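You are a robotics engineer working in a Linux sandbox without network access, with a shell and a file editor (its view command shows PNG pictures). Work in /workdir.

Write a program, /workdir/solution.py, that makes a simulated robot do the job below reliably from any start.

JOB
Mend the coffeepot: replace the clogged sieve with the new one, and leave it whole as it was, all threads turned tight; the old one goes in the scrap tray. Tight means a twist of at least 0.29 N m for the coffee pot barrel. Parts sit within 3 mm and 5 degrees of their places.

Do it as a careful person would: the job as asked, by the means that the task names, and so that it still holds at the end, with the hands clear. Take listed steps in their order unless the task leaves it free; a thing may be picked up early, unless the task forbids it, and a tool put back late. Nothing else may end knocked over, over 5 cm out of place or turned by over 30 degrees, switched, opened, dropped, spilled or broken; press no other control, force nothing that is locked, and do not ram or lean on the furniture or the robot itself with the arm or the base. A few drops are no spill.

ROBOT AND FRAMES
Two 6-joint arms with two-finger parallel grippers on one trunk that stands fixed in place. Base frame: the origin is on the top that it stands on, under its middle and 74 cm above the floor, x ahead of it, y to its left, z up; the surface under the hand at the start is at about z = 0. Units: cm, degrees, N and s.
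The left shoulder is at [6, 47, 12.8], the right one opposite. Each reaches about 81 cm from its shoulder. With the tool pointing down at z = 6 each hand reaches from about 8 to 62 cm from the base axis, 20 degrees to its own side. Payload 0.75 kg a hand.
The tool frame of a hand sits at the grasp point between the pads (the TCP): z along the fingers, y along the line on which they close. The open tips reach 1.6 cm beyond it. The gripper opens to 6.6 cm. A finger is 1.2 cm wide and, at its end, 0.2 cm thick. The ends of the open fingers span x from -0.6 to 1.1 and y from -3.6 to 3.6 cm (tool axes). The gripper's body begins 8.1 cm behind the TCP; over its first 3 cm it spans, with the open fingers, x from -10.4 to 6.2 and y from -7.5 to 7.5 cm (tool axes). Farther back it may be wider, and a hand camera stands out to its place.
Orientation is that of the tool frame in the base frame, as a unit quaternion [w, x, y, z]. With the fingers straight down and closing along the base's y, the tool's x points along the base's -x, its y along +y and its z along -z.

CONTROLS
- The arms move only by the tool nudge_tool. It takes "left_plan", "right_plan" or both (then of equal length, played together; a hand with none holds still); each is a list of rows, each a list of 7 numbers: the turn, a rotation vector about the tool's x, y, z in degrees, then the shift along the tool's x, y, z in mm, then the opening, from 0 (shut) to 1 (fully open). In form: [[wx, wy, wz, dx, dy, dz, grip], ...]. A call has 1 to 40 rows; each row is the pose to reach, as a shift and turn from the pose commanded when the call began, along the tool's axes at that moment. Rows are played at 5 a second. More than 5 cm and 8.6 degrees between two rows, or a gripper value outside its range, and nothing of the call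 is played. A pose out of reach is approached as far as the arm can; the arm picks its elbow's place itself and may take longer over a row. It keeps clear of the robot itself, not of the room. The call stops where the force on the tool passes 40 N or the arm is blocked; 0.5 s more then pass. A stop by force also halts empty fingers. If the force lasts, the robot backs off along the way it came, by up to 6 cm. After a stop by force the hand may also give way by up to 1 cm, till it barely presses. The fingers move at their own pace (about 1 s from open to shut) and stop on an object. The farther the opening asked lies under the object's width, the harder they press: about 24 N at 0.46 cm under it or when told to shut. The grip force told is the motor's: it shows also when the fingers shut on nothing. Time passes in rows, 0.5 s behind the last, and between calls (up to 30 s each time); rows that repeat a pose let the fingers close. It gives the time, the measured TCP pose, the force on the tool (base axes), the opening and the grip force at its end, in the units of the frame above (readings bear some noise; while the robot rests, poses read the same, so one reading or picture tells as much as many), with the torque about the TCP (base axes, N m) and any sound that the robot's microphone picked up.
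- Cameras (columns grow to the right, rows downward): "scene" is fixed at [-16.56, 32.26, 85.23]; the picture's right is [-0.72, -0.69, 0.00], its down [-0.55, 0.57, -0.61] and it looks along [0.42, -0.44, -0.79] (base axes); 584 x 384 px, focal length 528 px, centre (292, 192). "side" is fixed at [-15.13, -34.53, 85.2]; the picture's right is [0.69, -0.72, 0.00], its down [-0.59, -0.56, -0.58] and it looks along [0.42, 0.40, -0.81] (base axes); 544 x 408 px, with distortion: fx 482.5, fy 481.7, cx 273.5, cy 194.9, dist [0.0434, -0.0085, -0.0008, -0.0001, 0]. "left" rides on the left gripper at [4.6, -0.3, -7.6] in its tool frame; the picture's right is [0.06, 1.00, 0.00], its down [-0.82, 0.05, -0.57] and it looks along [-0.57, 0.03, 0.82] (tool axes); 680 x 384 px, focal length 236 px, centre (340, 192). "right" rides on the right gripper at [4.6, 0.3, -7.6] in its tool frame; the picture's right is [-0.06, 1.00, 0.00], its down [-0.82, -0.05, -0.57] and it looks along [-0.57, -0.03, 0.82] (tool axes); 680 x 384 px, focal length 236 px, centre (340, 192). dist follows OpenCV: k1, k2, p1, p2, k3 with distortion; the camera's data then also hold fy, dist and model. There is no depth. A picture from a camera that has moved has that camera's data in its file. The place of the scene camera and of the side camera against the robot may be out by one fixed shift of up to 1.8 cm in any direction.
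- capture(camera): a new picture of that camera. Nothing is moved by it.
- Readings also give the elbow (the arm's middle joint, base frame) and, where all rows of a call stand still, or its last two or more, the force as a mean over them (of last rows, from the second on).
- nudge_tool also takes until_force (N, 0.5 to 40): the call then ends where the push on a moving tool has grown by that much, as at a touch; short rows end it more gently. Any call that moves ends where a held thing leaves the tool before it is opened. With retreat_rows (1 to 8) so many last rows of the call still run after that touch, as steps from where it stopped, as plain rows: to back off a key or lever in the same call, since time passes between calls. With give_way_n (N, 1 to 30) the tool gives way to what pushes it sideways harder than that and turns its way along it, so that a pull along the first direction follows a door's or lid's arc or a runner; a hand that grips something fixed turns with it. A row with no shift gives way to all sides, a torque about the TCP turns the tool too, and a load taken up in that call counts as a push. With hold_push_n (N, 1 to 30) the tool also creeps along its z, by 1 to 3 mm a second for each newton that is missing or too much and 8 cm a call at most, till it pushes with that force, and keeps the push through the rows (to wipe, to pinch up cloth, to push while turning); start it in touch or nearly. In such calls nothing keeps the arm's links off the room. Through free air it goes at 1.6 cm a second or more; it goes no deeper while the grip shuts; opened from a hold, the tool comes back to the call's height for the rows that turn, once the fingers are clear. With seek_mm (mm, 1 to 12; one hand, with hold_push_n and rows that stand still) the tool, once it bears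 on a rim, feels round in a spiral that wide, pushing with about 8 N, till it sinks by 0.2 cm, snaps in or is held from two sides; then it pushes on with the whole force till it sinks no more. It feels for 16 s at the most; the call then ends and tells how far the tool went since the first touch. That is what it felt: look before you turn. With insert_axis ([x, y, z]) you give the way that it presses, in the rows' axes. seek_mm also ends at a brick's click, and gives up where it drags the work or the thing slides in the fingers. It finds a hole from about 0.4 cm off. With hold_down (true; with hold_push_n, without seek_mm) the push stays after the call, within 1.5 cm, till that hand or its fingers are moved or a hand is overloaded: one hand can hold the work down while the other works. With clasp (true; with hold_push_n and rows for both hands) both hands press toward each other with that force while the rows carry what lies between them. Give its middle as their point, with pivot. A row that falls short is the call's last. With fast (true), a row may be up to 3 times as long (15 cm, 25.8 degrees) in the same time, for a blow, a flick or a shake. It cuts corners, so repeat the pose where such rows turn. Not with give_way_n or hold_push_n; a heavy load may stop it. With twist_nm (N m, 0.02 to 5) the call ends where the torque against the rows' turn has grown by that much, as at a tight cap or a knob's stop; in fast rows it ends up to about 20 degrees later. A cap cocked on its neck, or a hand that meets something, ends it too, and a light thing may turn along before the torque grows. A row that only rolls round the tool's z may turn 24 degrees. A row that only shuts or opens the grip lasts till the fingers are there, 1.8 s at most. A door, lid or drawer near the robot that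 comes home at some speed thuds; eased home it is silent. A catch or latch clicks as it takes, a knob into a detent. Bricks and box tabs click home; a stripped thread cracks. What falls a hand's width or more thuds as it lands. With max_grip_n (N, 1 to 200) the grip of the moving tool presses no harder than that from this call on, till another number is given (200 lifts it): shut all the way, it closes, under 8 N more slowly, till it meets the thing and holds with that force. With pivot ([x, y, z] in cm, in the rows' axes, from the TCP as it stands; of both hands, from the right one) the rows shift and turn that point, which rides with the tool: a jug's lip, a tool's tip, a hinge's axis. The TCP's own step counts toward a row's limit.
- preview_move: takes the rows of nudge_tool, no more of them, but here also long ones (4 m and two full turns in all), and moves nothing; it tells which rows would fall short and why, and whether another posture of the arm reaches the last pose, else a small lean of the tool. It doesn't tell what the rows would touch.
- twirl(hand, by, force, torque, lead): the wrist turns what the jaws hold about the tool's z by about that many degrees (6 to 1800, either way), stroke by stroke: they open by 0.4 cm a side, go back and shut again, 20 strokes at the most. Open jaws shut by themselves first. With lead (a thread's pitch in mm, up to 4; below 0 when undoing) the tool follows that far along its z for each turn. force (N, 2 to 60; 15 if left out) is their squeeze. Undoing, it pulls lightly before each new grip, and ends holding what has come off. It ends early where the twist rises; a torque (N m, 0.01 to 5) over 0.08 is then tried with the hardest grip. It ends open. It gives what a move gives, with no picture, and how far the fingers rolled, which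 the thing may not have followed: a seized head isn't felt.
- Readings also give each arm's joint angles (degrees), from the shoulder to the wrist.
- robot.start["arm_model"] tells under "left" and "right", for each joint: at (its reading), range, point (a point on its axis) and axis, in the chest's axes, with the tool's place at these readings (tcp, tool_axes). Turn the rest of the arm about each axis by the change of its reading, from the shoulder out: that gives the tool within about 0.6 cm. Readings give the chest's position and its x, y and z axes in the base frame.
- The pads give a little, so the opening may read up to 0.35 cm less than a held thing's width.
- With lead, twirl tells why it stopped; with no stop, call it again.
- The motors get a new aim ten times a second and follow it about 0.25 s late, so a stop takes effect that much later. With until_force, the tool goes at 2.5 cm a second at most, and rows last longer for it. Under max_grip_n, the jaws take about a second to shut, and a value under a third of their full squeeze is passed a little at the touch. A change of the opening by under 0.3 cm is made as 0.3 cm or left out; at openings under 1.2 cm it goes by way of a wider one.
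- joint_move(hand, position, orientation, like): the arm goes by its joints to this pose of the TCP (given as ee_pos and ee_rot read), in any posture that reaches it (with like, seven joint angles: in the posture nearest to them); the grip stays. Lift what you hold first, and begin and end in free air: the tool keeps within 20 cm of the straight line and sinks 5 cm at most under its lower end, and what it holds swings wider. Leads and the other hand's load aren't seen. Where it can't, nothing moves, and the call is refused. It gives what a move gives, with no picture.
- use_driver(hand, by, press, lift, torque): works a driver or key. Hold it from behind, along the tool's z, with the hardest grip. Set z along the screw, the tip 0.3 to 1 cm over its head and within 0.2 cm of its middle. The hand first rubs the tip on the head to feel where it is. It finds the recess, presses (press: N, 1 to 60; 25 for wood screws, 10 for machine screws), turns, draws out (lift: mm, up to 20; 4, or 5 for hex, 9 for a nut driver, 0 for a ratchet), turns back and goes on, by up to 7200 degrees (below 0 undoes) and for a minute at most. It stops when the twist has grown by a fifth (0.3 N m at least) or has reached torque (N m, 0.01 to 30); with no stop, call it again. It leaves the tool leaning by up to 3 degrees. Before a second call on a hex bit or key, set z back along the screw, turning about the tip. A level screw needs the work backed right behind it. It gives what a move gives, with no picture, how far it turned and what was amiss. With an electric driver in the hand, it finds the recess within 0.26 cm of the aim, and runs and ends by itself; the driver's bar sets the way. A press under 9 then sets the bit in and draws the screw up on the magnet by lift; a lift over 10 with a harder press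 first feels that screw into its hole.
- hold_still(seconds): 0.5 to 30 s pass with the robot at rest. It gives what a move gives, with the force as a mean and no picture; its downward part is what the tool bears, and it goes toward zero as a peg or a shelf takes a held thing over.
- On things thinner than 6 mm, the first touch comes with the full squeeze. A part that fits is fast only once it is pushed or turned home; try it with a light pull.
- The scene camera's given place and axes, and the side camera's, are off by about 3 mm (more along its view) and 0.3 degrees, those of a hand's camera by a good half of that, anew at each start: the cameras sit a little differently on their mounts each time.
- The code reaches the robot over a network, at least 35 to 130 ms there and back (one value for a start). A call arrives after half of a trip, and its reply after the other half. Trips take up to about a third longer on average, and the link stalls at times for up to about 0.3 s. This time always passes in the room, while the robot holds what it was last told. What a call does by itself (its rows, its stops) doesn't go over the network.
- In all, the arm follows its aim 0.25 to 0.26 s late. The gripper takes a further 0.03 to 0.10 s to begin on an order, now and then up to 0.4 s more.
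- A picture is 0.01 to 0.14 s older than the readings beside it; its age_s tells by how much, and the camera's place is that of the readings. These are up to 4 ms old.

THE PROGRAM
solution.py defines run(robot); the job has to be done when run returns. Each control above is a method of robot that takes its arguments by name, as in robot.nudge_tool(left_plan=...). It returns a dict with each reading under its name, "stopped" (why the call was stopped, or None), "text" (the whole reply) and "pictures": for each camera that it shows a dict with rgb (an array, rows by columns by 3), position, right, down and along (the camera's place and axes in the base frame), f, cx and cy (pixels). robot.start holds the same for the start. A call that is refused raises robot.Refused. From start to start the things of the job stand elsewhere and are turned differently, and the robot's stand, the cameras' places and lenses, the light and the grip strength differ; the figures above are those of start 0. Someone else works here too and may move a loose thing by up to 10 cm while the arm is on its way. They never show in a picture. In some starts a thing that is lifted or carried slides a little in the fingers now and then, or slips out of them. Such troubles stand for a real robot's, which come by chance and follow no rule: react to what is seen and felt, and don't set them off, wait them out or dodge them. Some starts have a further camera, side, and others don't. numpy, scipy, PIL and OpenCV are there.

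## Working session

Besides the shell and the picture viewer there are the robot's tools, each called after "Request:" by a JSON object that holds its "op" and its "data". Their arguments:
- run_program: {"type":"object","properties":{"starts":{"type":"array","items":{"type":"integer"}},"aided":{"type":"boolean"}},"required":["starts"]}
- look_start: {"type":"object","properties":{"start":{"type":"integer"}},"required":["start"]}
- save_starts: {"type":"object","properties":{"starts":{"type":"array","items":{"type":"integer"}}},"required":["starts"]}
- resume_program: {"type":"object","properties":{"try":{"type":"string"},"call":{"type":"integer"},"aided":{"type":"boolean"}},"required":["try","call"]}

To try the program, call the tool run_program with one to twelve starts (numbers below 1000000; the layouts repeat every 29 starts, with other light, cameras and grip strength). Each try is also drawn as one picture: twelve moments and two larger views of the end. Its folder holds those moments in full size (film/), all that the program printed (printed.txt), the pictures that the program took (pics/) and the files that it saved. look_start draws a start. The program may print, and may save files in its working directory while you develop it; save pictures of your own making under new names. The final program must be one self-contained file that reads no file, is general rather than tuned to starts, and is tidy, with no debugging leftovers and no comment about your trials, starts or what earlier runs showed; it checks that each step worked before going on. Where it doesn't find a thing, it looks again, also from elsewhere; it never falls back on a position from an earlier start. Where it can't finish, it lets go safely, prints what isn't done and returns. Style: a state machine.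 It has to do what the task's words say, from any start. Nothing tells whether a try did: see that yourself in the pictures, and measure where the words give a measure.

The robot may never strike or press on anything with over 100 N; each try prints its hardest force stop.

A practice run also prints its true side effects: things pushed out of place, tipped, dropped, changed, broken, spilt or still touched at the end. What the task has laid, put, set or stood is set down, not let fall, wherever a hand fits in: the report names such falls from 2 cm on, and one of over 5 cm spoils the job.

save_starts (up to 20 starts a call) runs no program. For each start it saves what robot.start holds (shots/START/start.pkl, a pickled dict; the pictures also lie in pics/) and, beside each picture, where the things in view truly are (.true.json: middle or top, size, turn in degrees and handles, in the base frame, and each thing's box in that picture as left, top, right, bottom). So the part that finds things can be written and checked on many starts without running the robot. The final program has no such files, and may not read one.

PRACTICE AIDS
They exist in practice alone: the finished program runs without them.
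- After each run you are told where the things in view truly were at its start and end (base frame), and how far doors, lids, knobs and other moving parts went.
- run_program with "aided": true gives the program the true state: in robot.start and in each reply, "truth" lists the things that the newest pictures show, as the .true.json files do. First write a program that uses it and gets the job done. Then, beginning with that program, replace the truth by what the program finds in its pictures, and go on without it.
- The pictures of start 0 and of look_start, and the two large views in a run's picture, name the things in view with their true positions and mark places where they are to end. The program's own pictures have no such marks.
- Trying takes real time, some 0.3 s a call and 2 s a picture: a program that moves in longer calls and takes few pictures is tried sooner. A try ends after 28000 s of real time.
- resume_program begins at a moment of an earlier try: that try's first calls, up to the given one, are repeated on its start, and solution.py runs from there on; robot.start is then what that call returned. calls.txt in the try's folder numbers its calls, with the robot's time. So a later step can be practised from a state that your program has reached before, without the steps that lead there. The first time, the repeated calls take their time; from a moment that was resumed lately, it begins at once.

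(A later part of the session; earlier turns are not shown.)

View /workdir/runs/046_start33/film.png

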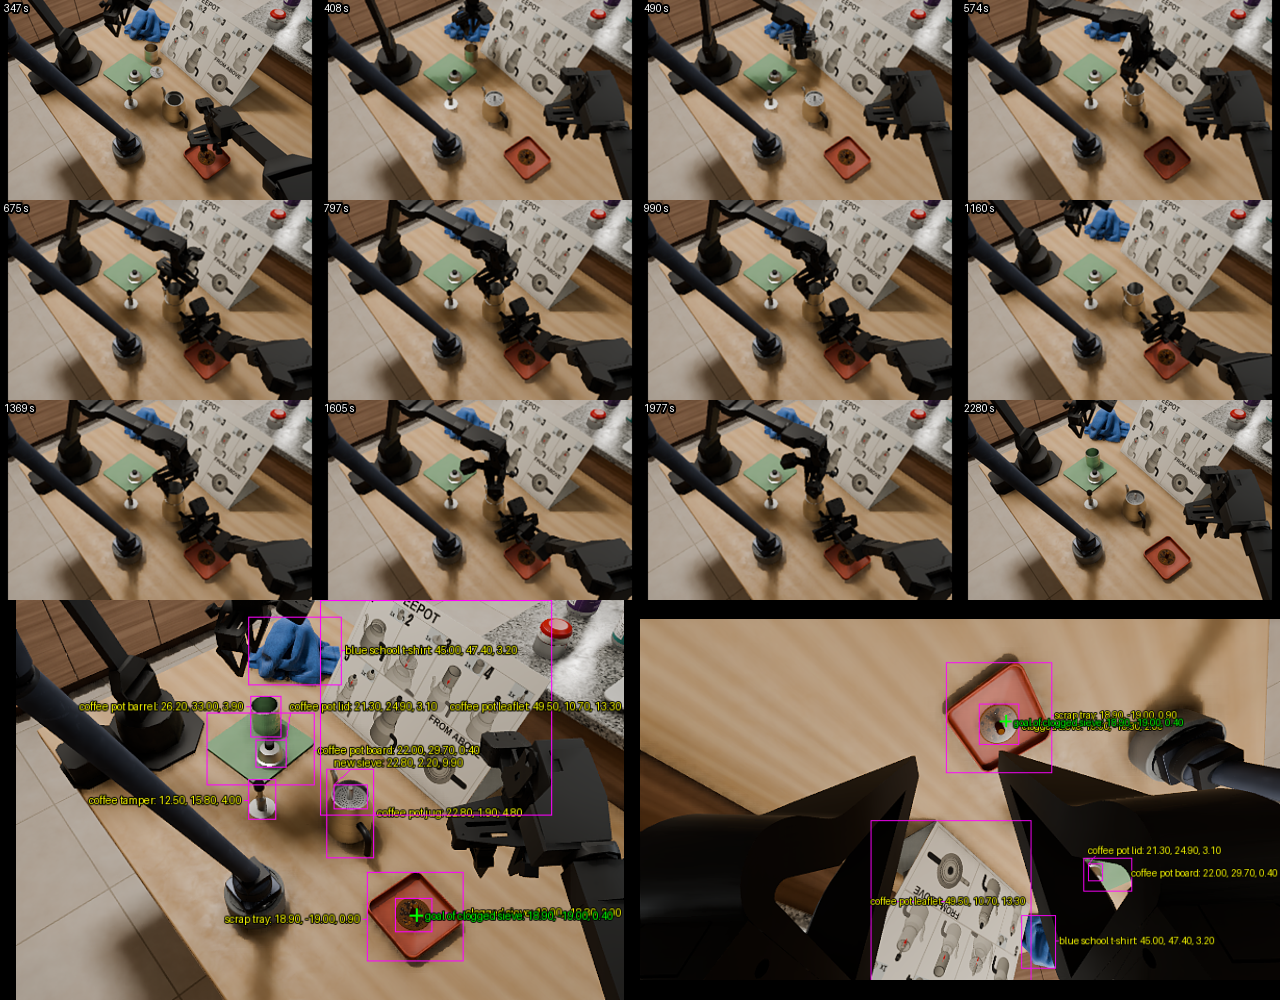

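```bash
cd /workdir; W=190 ./o 046_start33 '/== search_table/,/== sight_past/p' 'new tam lid old jug' | head -110
```

```text
#### STATE BARREL_ON call 302
== pick_up ['barrel'] call 302 engaged 0
303 l go<pass_over 398s [22.81  1.97 22.99] z [ 0.2 -0.1] q -0 102 3 F [-5.8 14.6 -8.6] Tz 0.02 w 2.96 0.1   
304 l go<pass_over 402s [34.92 31.07 23.15] z [-0.3 -0.9] q 1 90 2 F [ 8.  -5.6  3. ] Tz 0.0 w 2.96 0.1   
305 l go<pass_over 404s [34.76 31.12 15.47] z [-0.6  0.3] q -0 77 3 F [ 1.2 -0.3  4.8] Tz 0.02 w 2.96 0.0   
307 PIC l bar[34.6,31.0,3.1] y-145 t0
    fit LONE_BARREL [34.85 31.04  0.12] ax [0.4 0.2] top [34.89 31.06  6.32] sc 0.60 d [0.03 0.03 0.16] 3.0
308 l go<pick_up 408s [34.94 31.05 14.59] z [0.2 0.1] q -0 74 -57 F [ 2.1 -0.8  4.2] Tz 0.07 w 2.96 0.1   
309 l grip<close_on 411s [34.93 31.03 14.58] z [0.3 0. ] q -0 74 -57 F [-0.7  0.6 -0.3] Tz -0.02 w 6.56 0.0   
310 l go<settle 412s [34.9  31.14  9.5 ] z [ 0.1 -0.2] q -0 64 -58 F [-0.4 -1.1  4.5] Tz 0.0 w 6.56 0.2   
312 PIC l bar[34.6,31.0,3.1] y-145 t0
    fit LONE_BARREL [34.89 31.09 -0.04] ax [ 0.  -0.1] top [34.89 31.08  6.16] sc 0.53 d [ 0.01  0.02 -0.16] 1.0
313 l trim<settle 415s [34.93 30.97  8.48] z [-0.1 -0.1] q -0 63 -58 F [0.9 0.4 4.2] Tz 0.01 w 6.56 0.0   
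314 l trim<settle 416s [34.88 31.09  8.34] z [-0.2 -0. ] q -0 62 -58 F [-0.6  0.   4.6] Tz -0.01 w 6.56 0.0   
315 l trim<descend 417s [35.02 31.09  7.82] z [ 0.1 -0.2] q -0 61 -58 F [ 1.7 -1.4  4.7] Tz 0.01 w 6.56 0.1   
316 l trim<descend 418s [34.85 31.16  7.23] z [ 0.  -0.2] q -0 60 -58 F [ 2.6 -0.7  4.6] Tz 0.0 w 6.56 0.0   
317 l trim<descend 419s [34.9  31.09  6.59] z [-0.  -0.1] q -0 59 -58 F [ 1.8 -0.2  3.7] Tz 0.01 w 6.56 0.1   
318 l trim<descend 420s [34.89 31.06  5.99] z [-0.1 -0.1] q -0 58 -58 F [0.8 1.2 4.8] Tz -0.03 w 6.56 0.1   
319 l trim<descend 421s [34.83 31.04  5.38] z [-0.3  0. ] q -0 57 -58 F [ 1.4 -1.   5.3] Tz 0.05 w 6.56 0.0   
320 l trim<settle 421s [34.94 31.09  5.08] z [0.2 0.1] q -0 56 -58 F [ 0.7 -0.5  5.5] Tz 0.01 w 6.56 0.1   
321 l ease<close_on 422s [34.98 31.18  5.01] z [0.4 0.3] q -1 56 -58 F [ 4.5 -2.   1.9] Tz 0.02 w 6.56 0.0   
322 l grip<close_on 423s [34.97 31.18  5.  ] z [0.4 0.3] q -1 56 -58 F [ 2.9 -1.8  1.3] Tz -0.04 w 5.81 33.1   
323 l go<pick_up 425s [35.03 31.1   7.08] z [0.4 0.1] q -1 59 -58 F [-0.6  0.6 -7.8] Tz 0.0 w 5.81 32.7   
324 l go<experiment 427s [34.88 31.22 21.98] z [0.7 0.1] q -1 88 -58 F [-0.2 -0.7 -6.2] Tz 0.02 w 5.81 32.5   
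325 l go<experiment 429s [29.99 36.8  22.2 ] z [ 0.5 -0.5] q 0 88 -74 F [ 7.3 -3.8  2.4] Tz 0.01 w 5.81 32.6   
326 l go<experiment 432s [30.03 37.15 19.75] z [ -9.9 -53.5] q 58 102 -129 F [ 1.9 -0.4  1.9] Tz 0.13 w 5.81 32.3   
327 l go<experiment 434s [29.98 36.82  6.36] z [ -9.6 -53.8] q 58 86 -154 F [2.5 1.9 3.2] Tz -0.16 w 5.81 33.0   
328 l grip<experiment 435s [30.   36.76  6.28] z [ -9.6 -53.8] q 58 86 -154 F [-0.1  1.6  3.8] Tz -0.13 w 6.59 0.0   
329 l go<experiment 438s [29.97 36.67 20.05] z [ -8.9 -53.9] q 60 101 -129 F [-0.5 -1.6 -6.9] Tz 0.13 w 6.59 0.0   
330 l go<experiment 441s [30.13 37.16 21.83] z [-0.4 -0.3] q 0 88 -75 F [-7.1  4.  -5.8] Tz -0.03 w 6.59 0.1   
LAID bar[38.4,32.6,3.0] y-30 t90
== put_in ['barrel'] call 331 engaged 0
== find ['barrel'] call 331 engaged 0
== search_table ['barrel', array([29.16, 32.  ,  4.86])] call 331 engaged 0
== search_table ['barrel', array([29.16, 32.  ,  4.86])] call 331 engaged 0
332 l go<pass_over 442s [30.18 37.13 23.82] z [-0.4  0.2] q -0 92 -75 F [-6.5  1.6 -5.8] Tz -0.01 w 6.59 0.0   
332 l go<pass_over 442s [30.18 37.13 23.82] z [-0.4  0.2] q -0 92 -75 F [-6.5  1.6 -5.8] Tz -0.01 w 6.59 0.0   
333 l go<pass_over 446s [29.18 32.08 23.99] z [0.  0.6] q -1 92 2 F [-6.2  4.1 -4.2] Tz -0.01 w 6.59 0.0   
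333 l go<pass_over 446s [29.18 32.08 23.99] z [0.  0.6] q -1 92 2 F [-6.2  4.1 -4.2] Tz -0.01 w 6.59 0.0   
335 PIC l jug[22.3,1.7,4.8] y-97 t0 new[22.4,1.8,9.9] y176 t0 tam[12.5,15.8,4.0] y-106 t0 lid[21.3,25.0,3.1] y-83 t0 bar[38.4,32.6,3.0] y-30 t90 old[19.0,-18.8,2.0] y-103 t0
335 PIC l bar[38.4,32.6,3.0] y-30 t90
    fit LONE_BARREL NONE near [29.16 32.    0.5 ] 14
    fit LONE_BARREL NONE near [29.16 32.    0.5 ] 14
    fit FALLEN_BARREL [40.46 35.52  2.7 ] ax [-27.  -50.4] top [39.   32.79  2.5 ] sc 0.51 d [ 9.85  0.79 -0.6 ] 14
    fit FALLEN_BARREL [40.46 35.52  2.7 ] ax [-27.  -50.4] top [39.   32.79  2.5 ] sc 0.51 d [ 9.85  0.79 -0.6 ] 14
336 l go<pass_over 459s [37.81 31.03 13.29] z [-0.4  0.3] q -0 73 3 F [-7.9  4.3 -1.4] Tz -0.08 w 6.59 0.1   
336 l go<pass_over 459s [37.81 31.03 13.29] z [-0.4  0.3] q -0 73 3 F [-7.9  4.3 -1.4] Tz -0.08 w 6.59 0.1   
338 PIC l jug[22.3,1.7,4.8] y-97 t0 new[22.4,1.8,9.9] y176 t0 tam[12.5,15.8,4.0] y-106 t0 lid[21.3,25.0,3.1] y-83 t0 bar[38.4,32.6,3.0] y-30 t90 old[19.0,-18.8,2.0] y-103 t0
338 PIC l bar[38.4,32.6,3.0] y-30 t90
    fit FALLEN_BARREL [40.28 35.31  2.82] ax [-29.4 -49.2] top [38.69 32.65  2.83] sc 0.59 d [-0.32 -0.14  0.33] 2
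    fit FALLEN_BARREL [40.28 35.31  2.82] ax [-29.4 -49.2] top [38.69 32.65  2.83] sc 0.59 d [-0.32 -0.14  0.33] 2
== lift_fallen ['barrel'] call 338 engaged 0
== lift_fallen ['barrel'] call 338 engaged 0
== side_spot ['barrel'] call 338 engaged 0
== side_spot ['barrel'] call 338 engaged 0
339 l go<pass_over 462s [37.96 31.1  29.97] z [-0.3 -0.3] q 0 105 3 F [-9.5  3.3 -8.1] Tz 0.02 w 6.59 0.1   
339 l go<pass_over 462s [37.96 31.1  29.97] z [-0.3 -0.3] q 0 105 3 F [-9.5  3.3 -8.1] Tz 0.02 w 6.59 0.1   
340 l go<pass_over 464s [25.96 24.95 30.24] z [ 0.7 -0.2] q -1 103 3 F [ 6.3 -6.6  5.6] Tz -0.06 w 6.59 0.0   
340 l go<pass_over 464s [25.96 24.95 30.24] z [ 0.7 -0.2] q -1 103 3 F [ 6.3 -6.6  5.6] Tz -0.06 w 6.59 0.0   
342 PIC l jug[22.3,1.7,4.8] y-97 t0 new[22.4,1.8,9.9] y176 t0 tam[12.5,15.8,4.0] y-106 t0 lid[21.3,25.0,3.1] y-83 t0 bar[38.4,32.6,3.0] y-30 t90 old[19.0,-18.8,2.0] y-103 t0
342 PIC l bar[38.4,32.6,3.0] y-30 t90
343 l go<pass_over 468s [16.08 19.03 29.79] z [-0.3  0.6] q -0 104 3 F [-3.3  7.8 -8.2] Tz 0.07 w 6.59 0.1   
343 l go<pass_over 468s [16.08 19.03 29.79] z [-0.3  0.6] q -0 104 3 F [-3.3  7.8 -8.2] Tz 0.07 w 6.59 0.1   
345 PIC l jug[22.3,1.7,4.8] y-97 t0 new[22.4,1.8,9.9] y176 t0 tam[12.5,15.8,4.0] y-106 t0 lid[21.3,25.0,3.1] y-83 t0 bar[38.4,32.6,3.0] y-30 t90 old[19.0,-18.8,2.0] y-103 t0
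345 PIC l bar[38.4,32.6,3.0] y-30 t90
346 l go<pass_over 472s [34.2  21.89 30.15] z [ 0.  -0.3] q 0 106 3 F [-9.   8.  -9.6] Tz -0.04 w 6.59 0.1   
346 l go<pass_over 472s [34.2  21.89 30.15] z [ 0.  -0.3] q 0 106 3 F [-9.   8.  -9.6] Tz -0.04 w 6.59 0.1   
348 PIC l jug[22.3,1.7,4.8] y-97 t0 new[22.4,1.8,9.9] y176 t0 tam[12.5,15.8,4.0] y-106 t0 lid[21.3,25.0,3.1] y-83 t0 bar[38.4,32.6,3.0] y-30 t90 old[19.0,-18.8,2.0] y-103 t0
348 PIC l bar[38.4,32.6,3.0] y-30 t90
349 l go<pass_over 475s [26.48 33.53 30.31] z [ 0.6 -0.7] q 0 104 3 F [ 6.5 -5.5  5.3] Tz 0.04 w 6.59 0.1   
349 l go<pass_over 475s [26.48 33.53 30.31] z [ 0.6 -0.7] q 0 104 3 F [ 6.5 -5.5  5.3] Tz 0.04 w 6.59 0.1   
351 PIC l jug[22.3,1.7,4.8] y-97 t0 new[22.4,1.8,9.9] y176 t0 tam[12.5,15.8,4.0] y-106 t0 lid[21.3,25.0,3.1] y-83 t0 bar[38.4,32.6,3.0] y-30 t90 old[19.0,-18.8,2.0] y-103 t0
351 PIC l bar[38.4,32.6,3.0] y-30 t90
   -> (array([26. , 33.4,  0.8]), -70)
   -> (array([26. , 33.4,  0.8]), -70)
352 l go<pass_over 481s [37.54 30.55 22.5 ] z [-1.1 -0. ] q 0 91 -91 F [-8.8  4.1 -3.9] Tz 0.02 w 6.59 0.1   
352 l go<pass_over 481s [37.54 30.55 22.5 ] z [-1.1 -0. ] q 0 91 -91 F [-8.8  4.1 -3.9] Tz 0.02 w 6.59 0.1   
353 l go<lift_fallen 483s [36.21 28.06 11.66] z [10.5 16.2] q -21 73 -68 F [ 1.  -1.3  3.4] Tz 0.06 w 6.59 0.1   
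353 l go<lift_fallen 483s [36.21 28.06 11.66] z [10.5 16.2] q -21 73 -68 F [ 1.  -1.3  3.4] Tz 0.06 w 6.59 0.1   
354 l go<settle 484s [36.65 29.4   7.78] z [10.3 17.1] q -23 66 -66 F [ 1.3 -1.9  4.9] Tz 0.1 w 6.59 0.0   
354 l go<settle 484s [36.65 29.4   7.78] z [10.3 17.1] q -23 66 -66 F [ 1.3 -1.9  4.9] Tz 0.1 w 6.59 0.0   
356 PIC l jug[22.3,1.7,4.8] y-97 t0 new[22.4,1.8,9.9] y176 t0 tam[12.5,15.8,4.0] y-106 t0 lid[21.3,25.0,3.1] y-83 t0 bar[38.4,32.6,3.0] y-30 t90 old[19.0,-18.8,2.0] y-103 t0
356 PIC l bar[38.4,32.6,3.0] y-30 t90
    fit FALLEN_BARREL [40.26 35.29  2.81] ax [-29.5 -49.1] top [38.67 32.63  2.81] sc 0.65 d [-0.02 -0.02 -0.02] 1.2
    fit FALLEN_BARREL [40.26 35.29  2.81] ax [-29.5 -49.1] top [38.67 32.63  2.81] sc 0.65 d [-0.02 -0.02 -0.02] 1.2
357 l trim<settle 487s [36.84 29.49  7.2 ] z [10.4 17.1] q -23 65 -66 F [ 0.5 -1.9  4. ] Tz 0.08 w 6.59 0.1   
357 l trim<settle 487s [36.84 29.49  7.2 ] z [10.4 17.1] q -23 65 -66 F [ 0.5 -1.9  4. ] Tz 0.08 w 6.59 0.1   
358 l trim<descend 488s [37.03 29.77  6.7 ] z [ 9.8 16.9] q -22 64 -66 F [ 0.3 -1.1  4. ] Tz 0.15 w 6.59 0.0   
358 l trim<descend 488s [37.03 29.77  6.7 ] z [ 9.8 16.9] q -22 64 -66 F [ 0.3 -1.1  4. ] Tz 0.15 w 6.59 0.0   
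359 l trim<descend 488s [37.02 30.01  6.04] z [10.2 17.1] q -23 62 -66 F [ 2.3 -1.5  4.6] Tz 0.14 w 6.59 0.1   
359 l trim<descend 488s [37.02 30.01  6.04] z [10.2 17.1] q -23 62 -66 F [ 2.3 -1.5  4.6] Tz 0.14 w 6.59 0.1   
360 l trim<descend 490s [37.13 30.    5.48] z [10.4 16.7] q -23 61 -66 F [ 1.6 -2.7  3.9] Tz 0.08 w 6.59 0.1   
360 l trim<descend 490s [37.13 30.    5.48] z [10.4 16.7] q -23 61 -66 F [ 1.6 -2.7  3.9] Tz 0.08 w 6.59 0.1   
361 l trim<descend 490s [37.25 30.35  5.  ] z [ 9.9 16.6] q -23 60 -66 F [ 0.9 -1.   4.3] Tz 0.07 w 6.59 0.2   
361 l trim<descend 490s [37.25 30.35  5.  ] z [ 9.9 16.6] q -23 60 -66 F [ 0.9 -1.   4.3] Tz 0.07 w 6.59 0.2   
362 l trim<descend 491s [37.37 30.51  4.35] z [10.  16.9] q -24 59 -66 F [ 1.2 -2.6  4.4] Tz 0.09 w 6.59 0.1   
362 l trim<descend 491s [37.37 30.51  4.35] z [10.  16.9] q -24 59 -66 F [ 1.2 -2.6  4.4] Tz 0.09 w 6.59 0.1   
363 l trim<descend 492s [37.42 30.57  3.81] z [10.  16.7] q -24 58 -66 F [ 0.2 -1.9  4.6] Tz 0.08 w 6.59 0.1   
363 l trim<descend 492s [37.42 30.57  3.81] z [10.  16.7] q -24 58 -66 F [ 0.2 -1.9  4.6] Tz 0.08 w 6.59 0.1   
364 l trim<descend 493s [37.53 30.71  3.17] z [10.  16.7] q -24 57 -65 F [ 1.8 -1.4  4.5] Tz 0.08 w 6.59 0.0   
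364 l trim<descend 493s [37.53 30.71  3.17] z [10.  16.7] q -24 57 -65 F [ 1.8 -1.4  4.5] Tz 0.08 w 6.59 0.0   
365 l trim<descend 494s [37.63 30.87  3.01] z [10.1 16.7] q -24 57 -65 F [ 1.1 -2.1  5.2] Tz 0.16 w 6.59 0.0   
365 l trim<descend 494s [37.63 30.87  3.01] z [10.1 16.7] q -24 57 -65 F [ 1.1 -2.1  5.2] Tz 0.16 w 6.59 0.0   
366 l ease<close_on 495s [37.57 30.94  2.99] z [ 9.9 16.9] q -24 57 -65 F [-2.7  2.9  0.2] Tz -0.09 w 6.59 0.0   
366 l ease<close_on 495s [37.57 30.94  2.99] z [ 9.9 16.9] q -24 57 -65 F [-2.7  2.9  0.2] Tz -0.09 w 6.59 0.0   
367 l grip<close_on 497s [37.58 30.94  2.99] z [ 9.9 16.8] q -24 57 -65 F [-1.9  0.9  0.9] Tz -0.04 w 5.81 32.6   
367 l grip<close_on 497s [37.58 30.94  2.99] z [ 9.9 16.8] q -24 57 -65 F [-1.9  0.9  0.9] Tz -0.04 w 5.81 32.6   
368 l go<lift_fallen 499s [37.57 30.98  6.94] z [ 9.6 16.9] q -22 64 -69 F [-0.6  0.8 -7.3] Tz -0.09 w 5.81 32.8   
368 l go<lift_fallen 499s [37.57 30.98  6.94] z [ 9.6 16.9] q -22 64 -69 F [-0.6  0.8 -7.3] Tz -0.09 w 5.81 32.8   
== stand_up ['barrel'] call 368 engaged 0
```

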